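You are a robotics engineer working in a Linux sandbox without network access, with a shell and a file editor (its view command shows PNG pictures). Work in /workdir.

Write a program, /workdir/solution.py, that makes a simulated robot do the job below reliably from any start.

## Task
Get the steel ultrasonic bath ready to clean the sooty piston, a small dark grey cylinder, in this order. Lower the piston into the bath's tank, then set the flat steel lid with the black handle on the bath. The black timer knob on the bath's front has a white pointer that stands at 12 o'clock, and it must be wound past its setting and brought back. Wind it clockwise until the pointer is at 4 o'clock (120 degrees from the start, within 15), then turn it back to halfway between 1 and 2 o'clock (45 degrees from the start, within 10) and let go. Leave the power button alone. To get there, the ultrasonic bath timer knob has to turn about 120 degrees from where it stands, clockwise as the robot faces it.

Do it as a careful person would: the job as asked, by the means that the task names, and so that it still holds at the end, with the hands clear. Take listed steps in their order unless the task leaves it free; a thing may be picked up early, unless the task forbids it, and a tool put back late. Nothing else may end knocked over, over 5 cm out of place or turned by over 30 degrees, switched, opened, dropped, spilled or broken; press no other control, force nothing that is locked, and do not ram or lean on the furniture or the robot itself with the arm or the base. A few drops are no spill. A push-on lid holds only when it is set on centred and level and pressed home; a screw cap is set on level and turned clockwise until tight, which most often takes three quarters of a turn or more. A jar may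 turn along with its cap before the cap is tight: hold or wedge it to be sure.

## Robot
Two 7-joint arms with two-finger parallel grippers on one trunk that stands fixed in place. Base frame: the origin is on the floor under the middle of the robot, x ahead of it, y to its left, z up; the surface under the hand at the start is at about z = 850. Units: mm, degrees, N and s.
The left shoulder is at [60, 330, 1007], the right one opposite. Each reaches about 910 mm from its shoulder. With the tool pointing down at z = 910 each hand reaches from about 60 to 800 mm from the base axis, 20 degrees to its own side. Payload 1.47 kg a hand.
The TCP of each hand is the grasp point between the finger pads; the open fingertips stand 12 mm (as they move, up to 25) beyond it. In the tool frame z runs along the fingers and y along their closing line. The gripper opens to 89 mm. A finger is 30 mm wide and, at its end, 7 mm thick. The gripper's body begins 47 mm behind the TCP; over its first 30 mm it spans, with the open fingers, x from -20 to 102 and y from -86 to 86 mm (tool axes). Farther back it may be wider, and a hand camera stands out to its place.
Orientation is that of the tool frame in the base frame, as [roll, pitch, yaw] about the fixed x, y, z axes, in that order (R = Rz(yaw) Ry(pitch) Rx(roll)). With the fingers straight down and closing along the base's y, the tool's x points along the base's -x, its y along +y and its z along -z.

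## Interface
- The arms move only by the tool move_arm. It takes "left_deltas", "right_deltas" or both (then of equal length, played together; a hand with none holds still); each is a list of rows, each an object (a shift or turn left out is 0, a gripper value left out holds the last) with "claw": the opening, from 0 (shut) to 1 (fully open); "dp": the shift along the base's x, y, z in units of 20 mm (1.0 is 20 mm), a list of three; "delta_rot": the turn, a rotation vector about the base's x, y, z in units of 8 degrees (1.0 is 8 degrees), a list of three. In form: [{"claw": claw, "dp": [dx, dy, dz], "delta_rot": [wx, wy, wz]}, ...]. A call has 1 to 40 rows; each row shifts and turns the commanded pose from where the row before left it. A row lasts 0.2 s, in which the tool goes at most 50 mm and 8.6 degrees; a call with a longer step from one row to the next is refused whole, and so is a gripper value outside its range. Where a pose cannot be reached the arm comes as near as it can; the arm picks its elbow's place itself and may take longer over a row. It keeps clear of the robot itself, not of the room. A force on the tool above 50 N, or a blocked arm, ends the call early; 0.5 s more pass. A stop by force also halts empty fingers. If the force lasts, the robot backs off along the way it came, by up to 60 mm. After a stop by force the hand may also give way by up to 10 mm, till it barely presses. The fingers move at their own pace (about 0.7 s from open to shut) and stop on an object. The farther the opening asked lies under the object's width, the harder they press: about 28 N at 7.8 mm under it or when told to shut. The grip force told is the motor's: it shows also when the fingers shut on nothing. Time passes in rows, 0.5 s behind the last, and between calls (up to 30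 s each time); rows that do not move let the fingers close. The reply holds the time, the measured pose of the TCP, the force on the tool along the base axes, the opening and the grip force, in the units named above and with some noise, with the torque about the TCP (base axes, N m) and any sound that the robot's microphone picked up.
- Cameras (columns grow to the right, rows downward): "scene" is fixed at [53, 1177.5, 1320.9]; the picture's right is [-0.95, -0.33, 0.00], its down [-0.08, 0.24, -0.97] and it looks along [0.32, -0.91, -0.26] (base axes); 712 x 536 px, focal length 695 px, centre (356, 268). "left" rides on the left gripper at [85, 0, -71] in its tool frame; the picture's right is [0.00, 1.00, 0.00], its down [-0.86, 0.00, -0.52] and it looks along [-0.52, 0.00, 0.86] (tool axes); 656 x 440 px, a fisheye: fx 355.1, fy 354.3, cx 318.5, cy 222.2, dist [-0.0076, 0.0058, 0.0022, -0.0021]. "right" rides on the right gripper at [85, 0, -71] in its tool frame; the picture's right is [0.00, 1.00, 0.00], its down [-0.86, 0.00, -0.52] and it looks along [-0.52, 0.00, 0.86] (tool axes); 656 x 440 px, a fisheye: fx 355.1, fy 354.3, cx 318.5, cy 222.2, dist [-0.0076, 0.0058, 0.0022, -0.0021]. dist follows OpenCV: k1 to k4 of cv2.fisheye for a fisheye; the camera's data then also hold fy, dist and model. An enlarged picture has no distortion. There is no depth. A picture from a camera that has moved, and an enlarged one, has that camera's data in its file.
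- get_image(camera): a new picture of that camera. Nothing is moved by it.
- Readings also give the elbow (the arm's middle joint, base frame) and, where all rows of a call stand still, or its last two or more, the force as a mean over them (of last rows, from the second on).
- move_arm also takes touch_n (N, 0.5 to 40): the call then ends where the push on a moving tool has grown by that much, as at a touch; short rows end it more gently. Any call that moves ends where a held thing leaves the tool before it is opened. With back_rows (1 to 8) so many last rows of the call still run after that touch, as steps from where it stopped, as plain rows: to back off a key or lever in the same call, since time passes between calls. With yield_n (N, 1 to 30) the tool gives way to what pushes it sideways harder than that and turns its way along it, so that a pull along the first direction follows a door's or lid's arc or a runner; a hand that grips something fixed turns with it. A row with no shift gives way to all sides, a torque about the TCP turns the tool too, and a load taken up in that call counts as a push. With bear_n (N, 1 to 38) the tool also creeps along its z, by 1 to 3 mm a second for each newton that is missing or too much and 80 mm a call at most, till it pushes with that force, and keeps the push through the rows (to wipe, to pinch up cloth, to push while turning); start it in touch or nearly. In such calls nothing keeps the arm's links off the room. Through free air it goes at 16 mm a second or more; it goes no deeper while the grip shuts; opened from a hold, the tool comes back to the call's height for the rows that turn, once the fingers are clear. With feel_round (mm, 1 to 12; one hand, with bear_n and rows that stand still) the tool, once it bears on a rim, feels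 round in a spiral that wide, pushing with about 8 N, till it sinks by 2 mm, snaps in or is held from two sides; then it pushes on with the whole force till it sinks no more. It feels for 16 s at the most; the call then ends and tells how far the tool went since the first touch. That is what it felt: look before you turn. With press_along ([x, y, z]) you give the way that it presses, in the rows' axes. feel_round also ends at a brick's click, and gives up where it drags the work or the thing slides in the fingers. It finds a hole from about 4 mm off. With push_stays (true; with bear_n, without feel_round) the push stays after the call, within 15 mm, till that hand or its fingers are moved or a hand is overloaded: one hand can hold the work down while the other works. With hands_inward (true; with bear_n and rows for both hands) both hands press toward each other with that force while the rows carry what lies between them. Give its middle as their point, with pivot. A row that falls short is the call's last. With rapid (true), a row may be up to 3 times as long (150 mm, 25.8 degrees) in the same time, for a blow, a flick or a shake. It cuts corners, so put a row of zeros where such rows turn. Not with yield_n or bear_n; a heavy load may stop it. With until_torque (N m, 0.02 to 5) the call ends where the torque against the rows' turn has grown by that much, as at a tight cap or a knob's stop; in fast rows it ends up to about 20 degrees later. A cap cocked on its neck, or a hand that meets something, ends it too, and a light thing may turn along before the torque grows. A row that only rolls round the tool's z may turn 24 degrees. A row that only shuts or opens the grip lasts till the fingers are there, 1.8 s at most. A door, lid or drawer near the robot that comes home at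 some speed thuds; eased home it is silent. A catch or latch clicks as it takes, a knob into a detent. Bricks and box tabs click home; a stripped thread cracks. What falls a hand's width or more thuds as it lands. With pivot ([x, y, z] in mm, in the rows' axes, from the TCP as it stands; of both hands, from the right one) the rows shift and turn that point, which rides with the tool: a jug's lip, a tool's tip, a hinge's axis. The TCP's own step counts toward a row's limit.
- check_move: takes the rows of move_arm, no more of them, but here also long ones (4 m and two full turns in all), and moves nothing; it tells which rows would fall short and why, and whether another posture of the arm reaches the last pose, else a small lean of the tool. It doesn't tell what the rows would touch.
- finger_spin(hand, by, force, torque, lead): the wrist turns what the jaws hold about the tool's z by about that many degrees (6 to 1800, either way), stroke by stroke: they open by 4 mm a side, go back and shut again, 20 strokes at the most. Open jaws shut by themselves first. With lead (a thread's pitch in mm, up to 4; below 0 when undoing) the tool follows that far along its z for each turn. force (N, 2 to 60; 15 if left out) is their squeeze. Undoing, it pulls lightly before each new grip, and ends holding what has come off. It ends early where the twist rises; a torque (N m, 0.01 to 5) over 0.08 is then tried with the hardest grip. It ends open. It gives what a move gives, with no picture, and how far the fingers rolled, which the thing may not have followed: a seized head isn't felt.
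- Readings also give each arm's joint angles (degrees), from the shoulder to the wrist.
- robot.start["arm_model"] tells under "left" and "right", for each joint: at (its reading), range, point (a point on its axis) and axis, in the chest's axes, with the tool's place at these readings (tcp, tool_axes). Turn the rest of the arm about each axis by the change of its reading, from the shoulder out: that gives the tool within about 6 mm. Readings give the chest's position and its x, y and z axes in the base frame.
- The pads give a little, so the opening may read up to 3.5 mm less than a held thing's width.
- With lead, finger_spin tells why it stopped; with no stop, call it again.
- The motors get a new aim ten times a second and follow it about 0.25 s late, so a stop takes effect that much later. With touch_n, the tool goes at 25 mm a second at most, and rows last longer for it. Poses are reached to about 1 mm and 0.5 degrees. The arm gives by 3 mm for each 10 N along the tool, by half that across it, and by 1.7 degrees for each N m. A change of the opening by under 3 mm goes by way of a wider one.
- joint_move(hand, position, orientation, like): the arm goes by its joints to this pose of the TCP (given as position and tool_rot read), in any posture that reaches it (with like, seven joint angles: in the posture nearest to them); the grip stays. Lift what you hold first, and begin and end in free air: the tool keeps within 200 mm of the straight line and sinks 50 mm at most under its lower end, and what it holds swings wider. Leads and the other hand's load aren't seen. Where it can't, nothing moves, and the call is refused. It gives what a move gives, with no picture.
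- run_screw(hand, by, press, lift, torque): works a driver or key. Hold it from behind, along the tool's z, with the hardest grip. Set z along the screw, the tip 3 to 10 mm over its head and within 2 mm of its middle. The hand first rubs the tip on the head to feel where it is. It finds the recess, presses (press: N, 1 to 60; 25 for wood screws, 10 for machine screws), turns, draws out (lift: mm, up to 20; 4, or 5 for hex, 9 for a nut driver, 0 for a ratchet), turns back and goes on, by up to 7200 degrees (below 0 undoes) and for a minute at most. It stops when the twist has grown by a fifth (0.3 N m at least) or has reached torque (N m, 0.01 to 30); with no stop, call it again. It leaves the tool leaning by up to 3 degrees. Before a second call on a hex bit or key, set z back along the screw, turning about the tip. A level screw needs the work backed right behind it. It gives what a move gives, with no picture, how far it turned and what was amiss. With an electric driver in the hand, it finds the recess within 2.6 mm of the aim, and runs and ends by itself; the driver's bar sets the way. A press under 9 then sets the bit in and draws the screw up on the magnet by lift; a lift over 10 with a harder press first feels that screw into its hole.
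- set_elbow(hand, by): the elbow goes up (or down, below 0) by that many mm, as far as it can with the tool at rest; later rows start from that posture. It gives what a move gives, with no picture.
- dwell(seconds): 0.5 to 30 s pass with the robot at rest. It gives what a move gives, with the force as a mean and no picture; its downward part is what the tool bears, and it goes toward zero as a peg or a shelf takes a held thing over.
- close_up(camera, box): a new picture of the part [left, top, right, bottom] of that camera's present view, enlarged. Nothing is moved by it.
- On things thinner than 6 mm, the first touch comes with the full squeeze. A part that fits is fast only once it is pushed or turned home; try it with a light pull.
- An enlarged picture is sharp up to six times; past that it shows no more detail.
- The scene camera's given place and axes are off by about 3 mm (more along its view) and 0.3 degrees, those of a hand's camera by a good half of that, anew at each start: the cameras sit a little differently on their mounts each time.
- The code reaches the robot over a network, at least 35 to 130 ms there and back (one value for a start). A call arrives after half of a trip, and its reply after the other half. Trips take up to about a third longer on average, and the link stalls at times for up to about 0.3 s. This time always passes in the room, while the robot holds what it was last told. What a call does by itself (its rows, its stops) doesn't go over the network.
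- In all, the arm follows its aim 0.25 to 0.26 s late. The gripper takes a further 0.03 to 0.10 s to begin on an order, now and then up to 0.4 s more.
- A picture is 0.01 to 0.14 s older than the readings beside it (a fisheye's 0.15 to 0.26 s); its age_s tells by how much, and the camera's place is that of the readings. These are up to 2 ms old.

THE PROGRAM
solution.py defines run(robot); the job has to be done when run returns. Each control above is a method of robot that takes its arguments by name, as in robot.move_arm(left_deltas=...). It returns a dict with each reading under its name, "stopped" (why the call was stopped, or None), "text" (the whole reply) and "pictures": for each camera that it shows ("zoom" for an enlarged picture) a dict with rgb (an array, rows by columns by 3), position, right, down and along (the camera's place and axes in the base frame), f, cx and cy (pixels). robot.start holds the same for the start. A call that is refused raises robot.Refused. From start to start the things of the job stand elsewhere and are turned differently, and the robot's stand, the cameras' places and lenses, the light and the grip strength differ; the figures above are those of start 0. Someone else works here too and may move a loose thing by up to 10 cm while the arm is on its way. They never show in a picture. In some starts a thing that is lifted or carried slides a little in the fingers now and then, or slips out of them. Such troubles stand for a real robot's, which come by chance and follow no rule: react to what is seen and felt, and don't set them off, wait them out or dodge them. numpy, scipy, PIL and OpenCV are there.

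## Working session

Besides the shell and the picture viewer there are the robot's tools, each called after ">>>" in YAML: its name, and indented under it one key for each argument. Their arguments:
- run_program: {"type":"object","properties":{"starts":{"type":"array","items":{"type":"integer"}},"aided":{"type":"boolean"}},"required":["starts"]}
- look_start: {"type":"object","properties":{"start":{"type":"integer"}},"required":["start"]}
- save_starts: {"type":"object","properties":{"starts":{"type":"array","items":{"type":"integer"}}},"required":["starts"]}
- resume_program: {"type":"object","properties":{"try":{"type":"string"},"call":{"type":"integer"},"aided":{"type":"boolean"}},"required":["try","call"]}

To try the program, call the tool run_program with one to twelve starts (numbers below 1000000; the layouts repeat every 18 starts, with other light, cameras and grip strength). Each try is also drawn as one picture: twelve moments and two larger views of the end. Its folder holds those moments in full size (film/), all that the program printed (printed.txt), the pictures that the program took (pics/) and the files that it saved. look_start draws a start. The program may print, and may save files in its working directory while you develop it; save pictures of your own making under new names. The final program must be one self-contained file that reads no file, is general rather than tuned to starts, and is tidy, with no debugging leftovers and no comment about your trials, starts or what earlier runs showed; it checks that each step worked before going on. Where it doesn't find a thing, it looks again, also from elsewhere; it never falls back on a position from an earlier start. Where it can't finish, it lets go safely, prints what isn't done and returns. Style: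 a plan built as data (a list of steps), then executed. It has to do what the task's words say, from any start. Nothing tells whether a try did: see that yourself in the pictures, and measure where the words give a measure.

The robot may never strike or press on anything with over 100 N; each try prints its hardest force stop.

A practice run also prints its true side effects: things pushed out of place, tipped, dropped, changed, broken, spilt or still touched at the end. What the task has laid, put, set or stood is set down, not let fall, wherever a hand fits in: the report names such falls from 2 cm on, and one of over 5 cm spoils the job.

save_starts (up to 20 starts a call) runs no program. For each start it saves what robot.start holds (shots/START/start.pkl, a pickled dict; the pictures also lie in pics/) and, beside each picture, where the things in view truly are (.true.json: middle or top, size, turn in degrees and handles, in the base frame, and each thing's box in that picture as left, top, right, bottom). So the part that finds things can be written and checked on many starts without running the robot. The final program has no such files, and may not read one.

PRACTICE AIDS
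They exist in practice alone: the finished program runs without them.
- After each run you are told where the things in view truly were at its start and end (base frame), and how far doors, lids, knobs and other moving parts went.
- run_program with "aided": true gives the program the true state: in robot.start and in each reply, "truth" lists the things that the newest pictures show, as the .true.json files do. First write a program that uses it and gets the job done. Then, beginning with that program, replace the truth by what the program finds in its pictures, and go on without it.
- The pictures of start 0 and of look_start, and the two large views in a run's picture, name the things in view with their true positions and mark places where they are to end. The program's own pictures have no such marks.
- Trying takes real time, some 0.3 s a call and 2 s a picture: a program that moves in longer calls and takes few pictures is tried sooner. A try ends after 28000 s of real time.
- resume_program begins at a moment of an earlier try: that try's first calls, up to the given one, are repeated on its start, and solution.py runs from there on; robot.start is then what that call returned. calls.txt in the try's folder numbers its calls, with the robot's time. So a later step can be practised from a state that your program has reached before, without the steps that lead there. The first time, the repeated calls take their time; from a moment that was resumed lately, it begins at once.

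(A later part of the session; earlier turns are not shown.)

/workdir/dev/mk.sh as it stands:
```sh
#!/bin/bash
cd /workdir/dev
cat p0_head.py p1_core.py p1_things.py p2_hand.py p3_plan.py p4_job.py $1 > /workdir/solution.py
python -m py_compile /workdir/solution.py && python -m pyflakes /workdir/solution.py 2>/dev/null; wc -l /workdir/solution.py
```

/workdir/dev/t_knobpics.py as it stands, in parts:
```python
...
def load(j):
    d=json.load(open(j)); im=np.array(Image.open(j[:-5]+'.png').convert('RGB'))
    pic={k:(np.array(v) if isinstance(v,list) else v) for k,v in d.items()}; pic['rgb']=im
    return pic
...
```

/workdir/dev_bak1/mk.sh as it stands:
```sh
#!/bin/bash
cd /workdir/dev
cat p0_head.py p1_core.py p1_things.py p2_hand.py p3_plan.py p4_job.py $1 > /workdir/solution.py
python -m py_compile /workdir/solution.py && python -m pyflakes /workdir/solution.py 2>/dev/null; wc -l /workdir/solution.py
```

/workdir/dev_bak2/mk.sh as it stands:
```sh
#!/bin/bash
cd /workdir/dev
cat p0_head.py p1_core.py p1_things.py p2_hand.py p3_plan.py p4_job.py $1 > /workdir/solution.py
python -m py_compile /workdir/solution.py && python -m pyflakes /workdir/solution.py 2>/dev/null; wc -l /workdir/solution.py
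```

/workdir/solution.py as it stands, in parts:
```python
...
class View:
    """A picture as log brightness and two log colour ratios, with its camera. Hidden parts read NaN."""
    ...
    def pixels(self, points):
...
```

```bash
cd /workdir/dev && grep -n -A60 "pick up the piston" ../runs/026_start1/log.txt | cut -c1-330 | head -90; echo ......; grep -n "check\|seek\|!!\|^#" ../runs/026_start8/log.txt | cut -c1-300 | head -50; cat dev_mount.py dev_tail.py
```

```text
12:# pick up the piston
13-    12.7 r joint 0  [ 359.9 -270.2 1149.5] F [-0.5  0.2  0.1] w 88.5 q [ 11 -30   0 115   0  96   0]  
14-    16.0 r move_ 13  [ 167.  -629.4 1149.8] F [-0.5 -0.1 -0.1] w 88.5 q [-21 -36 -31 112 -18  99  20]  
15-    19.6 l joint 0  [ 278.5 -200.9 1139.8] F [-0.7  0.  -0.3] w 88.8 q [67 10  1 80  0 77  0]  
16-    check every row is in reach
17-    way left ('piston', 40.0, 0) clear 13.6 cost 0.13
18-    21.6 l move_ 6  [ 279.8 -199.6 1004.5] F [0.3 0.3 0.4] w 88.8 q [ 66   9   2 104   0  54   0]  
19-  view 2
20-    fit standing [ 278.8 -202.1  873.5] yaw 0.0 tilt 0.0 m 0.87 s 1.00
21-    22.9 l move_ 1  [ 279.8 -199.6 1004.7] F [-0.5  0.  -1.2] w 66.1 q [ 66   9   2 104   0  54   0]  
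22-    24.5 l move_ 4  [ 277.1 -201.1  937.2] F [ 1.5  0.7 -0.8] w 66.1 q [ 65  12   3 110  -1  44   1]  
23-    26.9 l move_ 9 5.0 [ 280.9 -202.9  895.7] F [ 0.5  0.  -0.1] w 66.1 q [ 65  16   3 113  -1  38   1]  
24-  view 3
25-    fit standing [ 278.6 -201.9  873.5] yaw 0.0 tilt 0.0 m 0.80 s 1.00
26-    28.4 l move_ 1  [ 280.5 -202.8  896.1] F [0.4 0.  0. ] w 39.1 q [ 65  16   3 113  -1  38   1]  
27-    29.5 l dwell 0  [ 280.5 -202.8  896.1] F [ 0.5  0.8 -0.6] w 39.1 q [ 65  16   3 113  -1  38   1]  
28-    32.0 l move_ 9  [ 278.9 -201.5 1103.6] F [-0.5 -0.5 -0.4] w 39.1 q [63  9  5 88 -1 70  1]  
29-  view 4
30-    held [-6.8  0.2 21.6] yaw 34.0 tilt 0
31-    ok cpu 2.5 bath [649.9 159.3] 0.2 thing [ 278.6 -201.9  873.5] 
32-# lower the piston into the tank
33-    33.4 l move_ 3  [ 280.6 -204.3 1138.5] F [ 0.8 -0.3 -0.3] w 39.1 q [63 11  5 80 -1 77  1]  
34-    35.6 l joint 0  [  61.8 -139.9 1139.6] F [-0.1 -0.1 -1. ] w 39.1 q [ 87 -11   3 104   1  74  -1]  
35-    39.2 l move_ 11  [  60.  -140.9  819.3] F [ 0.1  0.6 -0.1] w 39.1 q [ 92  33  -2 157   0 -71   1]  
36-    40.5 l move_ 1  [  60.1 -140.9  819.2] F [ 0.   0.  -0.5] w 79.2 q [ 92  33  -2 157   0 -71   1]  
37-    43.3 l move_ 11  [  58.9 -140.5 1139.9] F [0.  0.7 0.2] w 79.2 q [ 84 -11   5 104   1  74  -1]  
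38-    44.4 l move_ 1  [  59.  -140.7 1139.8] F [-0.1  0.4  0.8] w 88.8 q [ 84 -11   5 104   1  74  -1]  
39-!! dev
40-    45.5 l dwell 0  [  59.  -140.7 1139.8] F [0.5 0.5 0.1] w 88.8 q [ 84 -11   5 104   1  74  -1]  
41-    46.3 l move_ 1  [  59.  -140.7 1139.8] F [-1.2 -0.3 -0.2] w 88.8 q [ 84 -11   5 104   1  74  -1]  
42-    47.2 l move_ 1  [  59.  -140.7 1139.8] F [ 0.  -0.6 -0.4] w 88.8 q [ 84 -11   5 104   1  74  -1]  
43-# find the piston
44-    49.8 l joint 0  [ 360.1  270.4 1149.7] F [ 0.6 -0.1 -0.6] w 88.8 q [ 11 -30   0 115   0  96   0]  
45-    53.1 l move_ 13  [ 170.4  629.2 1151.8] F [ 0.   0.1 -0.6] w 88.8 q [-21 -36 -31 112 -18  99  21]  
46-    55.1 r joint 0  [ 278.9 -155.7 1220.3] F [-0.4 -0.1 -0.5] w 88.5 q [ 37 -42   1 114   0  94   0]  
47-    56.3 r dwell 0  [ 279.4 -156.2 1220.2] F [-0.4  1.2 -0.1] w 88.5 q [ 37 -42   1 114   0  94   0]  
48-  view 5
49-    seek None
50-    60.4 r joint 0  [  46.7  -50.6 1219.8] F [-0.2  0.5  0.1] w 88.5 q [ 89 -45   2 116   2  91  -2]  
51-    61.5 r dwell 0  [  47.3  -50.8 1219.9] F [-0.3  0.4  0.5] w 88.5 q [ 89 -45   1 116   2  91  -2]  
52-  view 6
53-    seek (array([545. , 189.9, 873.5]), 'upended', np.float64(1.14))
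54-    seek (array([  66.5, -141.8,  763.5]), 'standing', np.float64(1.18))
55-    ok cpu 8.5 bath [649.9 159.3] 0.2 thing [  66.5 -141.8  763.5] 
56-# get the piston clear of the bath
57-    ok cpu 0.0 bath [649.9 159.3] 0.2 thing [  66.5 -141.8  763.5] 
58:# pick up the piston
59-    72.6 r joint 0  [ 360.2 -270.7 1150.2] F [0.6 0.6 0.1] w 88.5 q [ 11 -31   0 115   0  96   0]  
60-    75.9 r move_ 13  [ 169.5 -630.9 1150.4] F [ 0.9  0.8 -1. ] w 88.5 q [-22 -35 -30 112 -17  99  20]  
61-    79.3 l joint 0  [  65.6 -142.8 1140.1] F [-1.  -0.5 -0.2] w 88.8 q [ 86 -11   3 104   0  74   0]  
62-    check left hand would fall short: row 2, 3, 4 (row 2: the arm would meet the other arm; short by 167.0 mm and 0.0 degrees; another posture of the arm reache
63-    81.3 l joint 0  [  66.4 -142.1 1139.5] F [ 0.6 -0.1 -0.7] w 88.8 q [87 -7  6 99 -9 80 50]  
64-    check left hand would fall short: row 2, 3, 4 (row 2: the arm would meet the other arm; short by 219.0 mm and 0.0 degrees; another posture of the arm reache
65-    84.3 l joint 0  [  66.1 -142.1 1139.5] F [-1.2  0.7  0.1] w 88.8 q [ 87  -8  -2 100  10  79 -51]  
66-    check left hand would fall short: row 2, 3, 4 (row 2: the arm would meet the other arm; short by 173.0 mm and 0.0 degrees; another posture of the arm reache
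67-    86.1 l joint 0  [  65.4 -141.1 1139.8] F [-0.3 -0.5 -0.6] w 88.8 q [ 86   1  -3  88  13  92 -96]  
68-    check left hand would fall short: row 2, 3, 4 (row 2: the arm would meet the other arm; short by 227.0 mm and 0.0 degrees; another posture of the arm reache
69-    90.9 l joint 0  [  67.  -141.9 1139.8] F [-0.1  0.4  0.6] w 88.8 q [ 88   1   8  88 -13  93  96]  
70-    check left hand would fall short: row 2, 3, 4 (row 2: the arm would meet the other arm; short by 227.0 mm and 0.0 degrees; another posture of the arm reache
71-    93.9 l joint 0  [  67.  -142.5 1140.4] F [ 0.3 -0.3 -1.2] w 88.8 q [ 91 -14  -2 109   0  68   0]  
72-    check left hand would fall short: row 2, 3, 4 (row 2: the arm would meet the other arm; short by 158.0 mm and 0.0 degrees; another posture of the arm reache
73-    97.6 l joint 0  [  66.7 -141.7 1140.5] F [ 0.  -0.4  0.1] w 88.8 q [ 87  10   8  75 -10 105 139]  
74-    check left hand would fall short: row 2, 3, 4 (row 2: the arm would meet the other arm; short by 176.0 mm and 0.0 degrees; another posture of the arm reache
75-   102.3 l joint 0  [  66.  -142.5 1139.7] F [ 0.8 -0.3 -0.5] w 88.8 q [ 84  -9  -1 102  13  77 -53]  
76-    check left hand would fall short: row 2, 3, 4 (row 2: the arm would meet the other arm; short by 170.0 mm and 0.0 degrees; another posture of the arm reache
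77-!! neither hand has a way to it
78-# find the piston
79-   104.9 l joint 0  [ 360.2  270.6 1150.3] F [0.6 0.1 0.3] w 88.8 q [ 12 -30   0 115   0  96 -45]  
80-   108.2 l move_ 13  [ 169.9  631.  1149.4] F [ 0.5 -0.4 -0.1] w 88.8 q [-20 -36 -31 112 -18  99 -24]  
81-   110.4 r joint 0  [ 278.7 -155.7 1220. ] F [-0.4  0.   1. ] w 88.5 q [ 38 -42   0 114   0  94  -1]  
82-   111.6 r dwell 0  [ 279.3 -156.2 1219.7] F [0.  0.5 1. ] w 88.5 q [ 38 -42   0 114   0  94  -1]  
83-  view 7
84-    seek None
85-   115.2 r joint 0  [  46.7  -50.7 1220.2] F [-0.1  1.2  0.8] w 88.5 q [ 89 -45   2 117   1  90  -2]  
86-   116.4 r dwell 0  [  47.2  -50.9 1220. ] F [ 0.3 -0.1  0. ] w 88.5 q [ 89 -45   2 117   2  90  -2]  
87-  view 8
88-    seek (array([544.9, 189.5, 873.5]), 'upended', np.float64(1.05))
89-    seek (array([  66. , -141.3,  763.5]), 'standing', np.float64(1.19))
90-    ok cpu 6.5 bath [649.9 159.3] 0.2 thing [  66.  -141.3  763.5] 
91-# get the piston clear of the bath
92-    ok cpu 0.0 bath [649.9 159.3] 0.2 thing [  66.  -141.3  763.5] 
93:# pick up the piston
94-   125.6 r joint 0  [ 359.4 -270.3 1149.2] F [-0.3  0.6 -0.7] w 88.5 q [ 11 -31   0 115   0  96   0]  
95-   128.8 r move_ 13  [ 170.2 -628.7 1148.9] F [ 0.6  0.6 -0.4] w 88.5 q [-20 -36 -31 113 -18  99  21]  
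96-   131.8 l joint 0  [  64.1 -142.  1140. ] F [0.8 0.  0.7] w 88.8 q [ 85 -11   4 104   0  74   0]  
97-    check left hand would fall short: row 2, 3, 4 (row 2: the arm would meet the other arm; short by 165.0 mm and 0.0 degrees; another posture of the arm reache
98-   133.7 l joint 0  [  66.1 -141.5 1139.6] F [ 0.2 -1.4  0.1] w 88.8 q [ 86  -7  -2  99  10  80 -51]  
99-    check left hand would fall short: row 2, 3, 4 (row 2: the arm would meet the other arm; short by 171.0 mm and 0.0 degrees; another posture of the arm reache
100-   136.7 l joint 0  [  66.6 -141.6 1140.1] F [-0.6 -0.3  0.9] w 88.8 q [88 -8  6 99 -9 80 50]  
101-    check left hand would fall short: row 2, 3, 4 (row 2: the arm would meet the other arm; short by 219.0 mm and 0.0 degrees; another posture of the arm reache
......
5:# find the bath
7:# find the piston
8:    seek (array([ 247.4, -207.5,  873.5]), 'standing', np.float64(1.65))
10:# get the piston clear of the bath
12:# pick up the piston
16:    check every row is in reach
32:# lower the piston into the tank
39:!! dev
43:# find the piston
49:    seek (array([348.5, 227.9, 870. ]), 'lying', np.float64(1.06))
53:    seek None
54:    seek (array([ 82.5, 136.5, 763.5]), 'standing', np.float64(1.09))
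58:    seek None
62:    seek (array([352.2, 226.2, 870. ]), 'lying', np.float64(1.09))
66:    seek (array([330.4, 492.8, 870. ]), 'lying', np.float64(1.08))
72:    seek (array([381.1,  15.9, 870. ]), 'lying', np.float64(0.99))
78:    seek None
84:    seek (array([ 491. , -454.8,  873.5]), 'standing', np.float64(0.96))
88:    seek None
90:# get the piston clear of the bath
92:# pick up the piston
94:    check right hand would fall short: row 2, 3, 4 (row 2: the arm would meet the other arm; short by 179.0 mm and 0.0 degrees; another posture of the arm reach
96:    check right hand would fall short: row 2, 3, 4 (row 2: the arm would meet the other arm; short by 194.0 mm and 0.0 degrees; another posture of the arm reach
98:    check right hand would fall short: row 2, 3, 4 (row 2: the arm would meet the other arm; short by 186.0 mm and 0.0 degrees; another posture of the arm reach
100:    check right hand would fall short: row 2, 3, 4 (row 2: the arm would meet the other arm; short by 169.0 mm and 0.0 degrees; another posture of the arm reach
102:    check right hand would fall short: row 2, 3, 4 (row 2: the arm would meet the other arm; short by 174.0 mm and 0.0 degrees; another posture of the arm reach
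104:    check right hand would fall short: row 2, 3, 4 (row 2: the arm would meet the other arm; short by 197.0 mm and 0.0 degrees; another posture of the arm reach
106:    check right hand would fall short: row 2, 3, 4 (row 2: the arm would meet the other arm; short by 154.0 mm and 0.0 degrees; another posture of the arm reach
108:    check right hand would fall short: row 2, 3, 4 (row 2: the arm would meet the other arm; short by 176.0 mm and 0.0 degrees; another posture of the arm reach
109:!! neither hand has a way to it
110:# find the piston
116:    seek (array([348.6, 227.7, 870. ]), 'lying', np.float64(1.07))
120:    seek None
121:    seek (array([ 85.5, 135.8, 760. ]), 'lying', np.float64(1.08))
125:    seek None
129:    seek None
133:    seek (array([330.8, 492.7, 870. ]), 'lying', np.float64(1.09))
139:    seek (array([380.8,  16.3, 870. ]), 'lying', np.float64(1.01))
145:    seek None
151:    seek (array([ 490.7, -455.1,  873.5]), 'standing', np.float64(0.96))
155:    seek None
157:# get the piston clear of the bath
159:# pick up the piston
160:!! neither hand has a way to it
161:# find the piston
167:    seek (array([348.6, 227.6, 870. ]), 'lying', np.float64(1.06))
171:    seek None
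172:    seek (array([ 82.3, 136.9, 763.5]), 'standing', np.float64(1.12))
176:    seek None
180:    seek (array([352. , 225.9, 870. ]), 'lying', np.float64(1.07))

# ================= DEV: let the piston go over the mount (practice only)
_first = [True]
def _drop(job):
    if not _first[0]: return Job.lower_piston(job)
    _first[0] = False; hand = job.way.hand
    rng = np.random.default_rng(int(abs(hand.pose[0, 3] * 977 + hand.pose[1, 3] * 131)))
    x, y = rng.uniform(10, 120), -np.sign(hand.shoulder[1]) * rng.uniform(-40, 170)
    tilt = rng.choice([0, 50, 60]); z = 790 if tilt == 0 else rng.uniform(800, 830)
    b = hand.bearing(np.array([x, y, 0]))
    top = placed(x, y, 1140, b) @ downward(13)
    hand.move(ready_above(hand.aim)); hand.swing_to(top, hand.follow([[top]])[0][0])
    hand.move(placed(x, y, z, b) @ downward(13 + tilt * 0.8))
    hand.grip(80); hand.move(top)
    print('dev: let go at', round(x), round(y), round(z), tilt)
    job.carrying = False; job.last_known = shift(300, y, BENCH); job.views = []; hand.grip(89)
    raise Trouble('dev')
PLAN = [s._replace(action=_drop, back_to='find the piston') if s.name.startswith('lower') else s for s in PLAN[:7]]


# ================= DEV
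import pickle, time
np.set_printoptions(precision=1, suppress=True, linewidth=200)
_S = dict(n=0, step='', truth={}, log=[], job=None)
def _log(*a): _S['log'].append(' '.join(map(str, a)))
_call = Hand.call
def call(self, control, **kw):
    r = _call(self, control, **kw)
    if control == 'get_image':
        _S['truth'] = {t['name']: t for t in r.get('truth') or []}
    elif control == 'check_move':
        _log('    check', r['text'][:150])
    else:
        n = self.name; rows = kw.get(n + '_deltas', [])
        _log('  %6.1f' % r['time'], n[0], control[:5], len(rows), kw.get('touch_n', ''), np.array(r[n + '_position']), 'F', np.array(r[n + '_contact_force']), 'w', r[n + '_grip_width'], 'q', np.array(r[n + '_joint angles']).round().astype(int), r['stopped'] or '', r.get('heard') or '')
        _S['t'] = r['time']
    return r
Hand.call = call
_view = Hand.view
def view(self, picture=None, held=()):
    pic = picture or self.call('get_image', camera=self.name)['pictures'][self.name]
    v = _view(self, pic, held); j = _S['job']
    pickle.dump(dict(pic=pic, pose=self.pose, opening=self.opening, err=self.camera_error, held=held, truth=_S['truth'], step=_S['step'], hand=self.name, bath=j and j.bath, thing=j and j.thing), open('v%02d.pkl' % _S['n'], 'wb'))
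    _log('  view', _S['n']); _S['n'] += 1
    return v
Hand.view = view
_judge = judge
def judge(o, p, v):
    f = _judge(o, p, v)
    if _S['step'][:4] not in ('find', 'to t') and not _S.get('seek') and f.match > (.45 if 'see the pis' in _S['step'] or 'lid' in _S['step'] else -9):
        _log('    fit', getattr(o, '__name__', 'in hand_outline')[:-8], p[:3, 3], 'yaw %.1f tilt %.1f m %.2f s %.2f' % (heading(p[:, 0]), np.degrees(np.arccos(min(p[2, 2], 1))), f.match, f.seen))
    return f
_sp = seek_piston
def seek_piston(*a, **k):
    _S['seek'] = 1; r = _sp(*a, **k); _S['seek'] = 0
    _log('    seek', r and (r.pose[:3, 3], r.stance.outline.__name__[:-8], round(r.match, 2))); return r
_pa = pointer_angle
def pointer_angle(v, k):
    a = _pa(v, k); _log('    pointer %.1f' % a, _S['truth'].get('ultrasonic bath timer knob', {}).get('now')); _S.setdefault('ang', []).append(round(a)); return a
_begin = Job.begin
def begin(self, ways):
    h = _begin(self, ways); _log('    way', h.name, self.way.kind, 'clear %.1f cost %.2f' % (self.way.clearance, self.way.cost)); return h
Job.begin = begin
_carry_on = Job.carry_on
def carry_on(self, *r, **k):
    _carry_on(self, *r, **k); h = self.way.hand
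    if AIDED[0]:
        h.view(); t = _S['truth'].get('bath lid' if self.way.kind[0] == 'lid' else 'sooty piston')
        if t: _log('    held', (np.array(t['centre']) - h.pose[:3, 3]) @ h.pose[:3, :3], 'yaw', t['yaw'], 'tilt', t['tilt'])
Job.carry_on = carry_on
AIDED = [False]
def _wrap(st):
    def act(job):
        _S['step'] = st.name; _S['job'] = job; _log('#', st.name); t = time.process_time()
        try: st.action(job)
        except Trouble as e: _log('!!', e); raise
        _log('    ok cpu %.1f' % (time.process_time() - t), 'bath', job.bath[:2, 3], '%.1f' % heading(job.bath[:, 0]), 'thing', None if job.thing is None else job.thing[:3, 3], 'lying' if job.stance is LYING else '')
    return st._replace(action=act)
PLAN = [_wrap(s) for s in PLAN]
_run = run
def run(robot):
    AIDED[0] = 'truth' in robot.start
    if not all(c in robot.start.get('pictures', {}) for c in HANDS) or 'arm_model' not in robot.start:
        print('resumed', sorted(robot.start))
        pics = {c: robot.get_image(camera=c) for c in HANDS}
        st = dict(robot.start); st.update(pics['right']); st['pictures'] = {c: pics[c]['pictures'][c] for c in HANDS}
        robot.start = st
    try: _run(robot)
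    finally:
        open('log.txt', 'w').write('\n'.join(_S['log'])); print('t', _S.get('t'), _S.get('ang'))
```

```bash
cd /workdir && ls runs | tail -20; ls runs/026_start1 runs/026_start1/film | head -80
```

```text
020_start54011
021_start54011
022_start54011
023_start54006
024_start72000
024_start72001
024_start72002
024_start72003
024_start72004
024_start72005
024_start72006
024_start72007
024_start72008
025_start72000
026_start0
026_start1
026_start11
026_start13
026_start2
026_start8
runs/026_start1:
calls.txt
film
film.png
log.txt
pics
printed.txt
solution.py
v00.pkl
v01.pkl
v02.pkl
v03.pkl
v04.pkl
v05.pkl
v06.pkl
v07.pkl
v08.pkl
v09.pkl
v10.pkl
v11.pkl
v12.pkl
v13.pkl
v14.pkl
v15.pkl
v16.pkl
v17.pkl
v18.pkl
v19.pkl
v20.pkl
v21.pkl

runs/026_start1/film:
00_0s.png
01_32s.png
02_50s.png
03_79s.png
04_98s.png
05_134s.png
06_165s.png
07_215s.png
08_254s.png
09_322s.png
10_383s.png
11_466s.png
```

```bash
cd /workdir && grep -l "slipped" runs/*/printed.txt | while read f; do d=$(dirname $f); echo "== $d"; grep -h "slipped\|Done\|Not done" $f | cut -c1-120; done; head -30 runs/024_start72000/calls.txt
```

```text
== runs/008_start10
Could not pick up the piston: it slipped out of the left hand.
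Not done: find the piston; pick up the piston; lower the piston into the tank; see the piston in the tank; find the lid;
== runs/009_start0
Could not pick up the piston: it slipped out of the left hand.
Could not lower the piston into the tank: it slipped out of the left hand.
Not done: find the piston; pick up the piston; lower the piston into the tank; see the piston in the tank; find the lid;
== runs/010_start1
Could not pick up the piston: it slipped out of the left hand.
Not done: find the piston; pick up the piston; lower the piston into the tank; look into the tank; see the piston in the
== runs/010_start6
Could not pick up the piston: it slipped out of the right hand.
Done: the piston is in the tank, the lid is on and the timer is set.
== runs/011_start1
Could not pick up the piston: it slipped out of the left hand.
Could not pick up the piston: it slipped out of the left hand.
Not done: find the piston; pick up the piston; lower the piston into the tank; look into the tank; see the piston in the
== runs/011_start17
Could not lower the piston into the tank: it slipped out of the right hand.
Not done: find the piston; pick up the piston; lower the piston into the tank; look into the tank; see the piston in the
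== runs/011_start2
Could not pick up the piston: it slipped out of the left hand.
== runs/011_start7
Could not set the lid on the bath: it slipped out of the left hand.
== runs/012_start17
Could not set the lid on the bath: it slipped out of the left hand.
Done: the piston is in the tank, the lid is on and the timer is set.
== runs/015_start2
Could not pick up the piston: it slipped out of the left hand.
Done: the piston is in the tank, the lid is on and the timer is set.
== runs/015_start5
Could not pick up the piston: it slipped out of the left hand.
Done: the piston is in the tank, the lid is on and the timer is set.
== runs/016_start18019
Could not pick up the piston: it slipped out of the left hand.
Not done: find the piston; get the piston clear of the bath; pick up the piston; lower the piston into the tank; look in
== runs/016_start18023
Could not pick up the lid: it slipped out of the left hand.
Could not set the lid on the bath: it slipped out of the left hand.
Done: the piston is in the tank, the lid is on and the timer is set.
== runs/018_start54012
Could not set the lid on the bath: it slipped out of the right hand.
Could not set the lid on the bath: it slipped out of the right hand.
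Done: the piston is in the tank, the lid is on and the timer is set.
== runs/024_start72000
Could not pick up the piston: it slipped out of the left hand.
Could not lower the piston into the tank: it slipped out of the left hand.
Not done: find the piston; get the piston clear of the bath; pick up the piston; lower the piston into the tank; look in
== runs/024_start72001
Could not set the lid on the bath: it slipped out of the left hand.
Done: the piston is in the tank, the lid is on and the timer is set.
== runs/024_start72007
Could not pick up the piston: it slipped out of the left hand.
Done: the piston is in the tank, the lid is on and the timer is set.
== runs/026_start2
Could not pick up the piston: it slipped out of the left hand.
Done: the piston is in the tank, the lid is on and the timer is set.
1 9.6 s joint_move
2 12.8 s move_arm
3 16.2 s joint_move
4 16.3 s check_move
5 18.1 s move_arm
6 18.2 s get_image
7 19.2 s move_arm
8 20.6 s move_arm
9 22.8 s move_arm
10 22.9 s get_image
11 24.7 s move_arm
12 25.7 s dwell
13 27.7 s move_arm
14 28.8 s dwell
15 30.0 s move_arm
16 31.9 s move_arm
17 33.1 s move_arm
18 34.2 s joint_move
19 35.2 s dwell
20 35.3 s get_image
21 40.4 s joint_move
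22 40.7 s check_move
23 42.5 s move_arm
24 42.6 s get_image
25 43.6 s move_arm
26 45.0 s move_arm
27 47.2 s move_arm
28 47.3 s get_image
29 49.1 s move_arm
30 50.1 s dwell
```

```bash
cd /workdir/dev && ./mk.sh && awk 'length>120' ../solution.py | wc -l && cat > t_edge.py <<'EOF'
import sys, pickle, glob, numpy as np, cv2
sys.path.insert(0, '/workdir')
import solution as S
tiles = []
for d in sorted(glob.glob('/workdir/runs/026_start*')):
    for f in sorted(glob.glob(d + '/v*.pkl')):
        v = pickle.load(open(f, 'rb'))
        if v['pose'][0, 3] < 100 and v['pose'][2, 3] > 1200:
            pic = v['pic']; V = S.View(pic, v['pose'][:3, :3] @ v['err'])
            im = pic['rgb'].copy()
            for x, z, c in ((165, 850, (255, 0, 0)), (150, 740, (0, 255, 0)), (-60, 740, (0, 255, 0))):
                pts = np.array([[x, y, z] for y in range(-400, 401, 20)], float)
                for p in V.pixels(pts):
                    cv2.circle(im, tuple(np.round(p).astype(int).tolist()), 1, c, -1)
            cv2.putText(im, d[-10:], (5, 20), 0, 0.6, (255, 255, 0), 2)
            tiles.append(im); break
while len(tiles) % 3: tiles.append(tiles[0] * 0)
im = np.vstack([np.hstack(tiles[i:i + 3]) for i in range(0, len(tiles), 3)])
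cv2.imwrite('/tmp/edge.png', im[..., ::-1])
EOF
python t_edge.py
```

```text
1326 /workdir/solution.py
0
```

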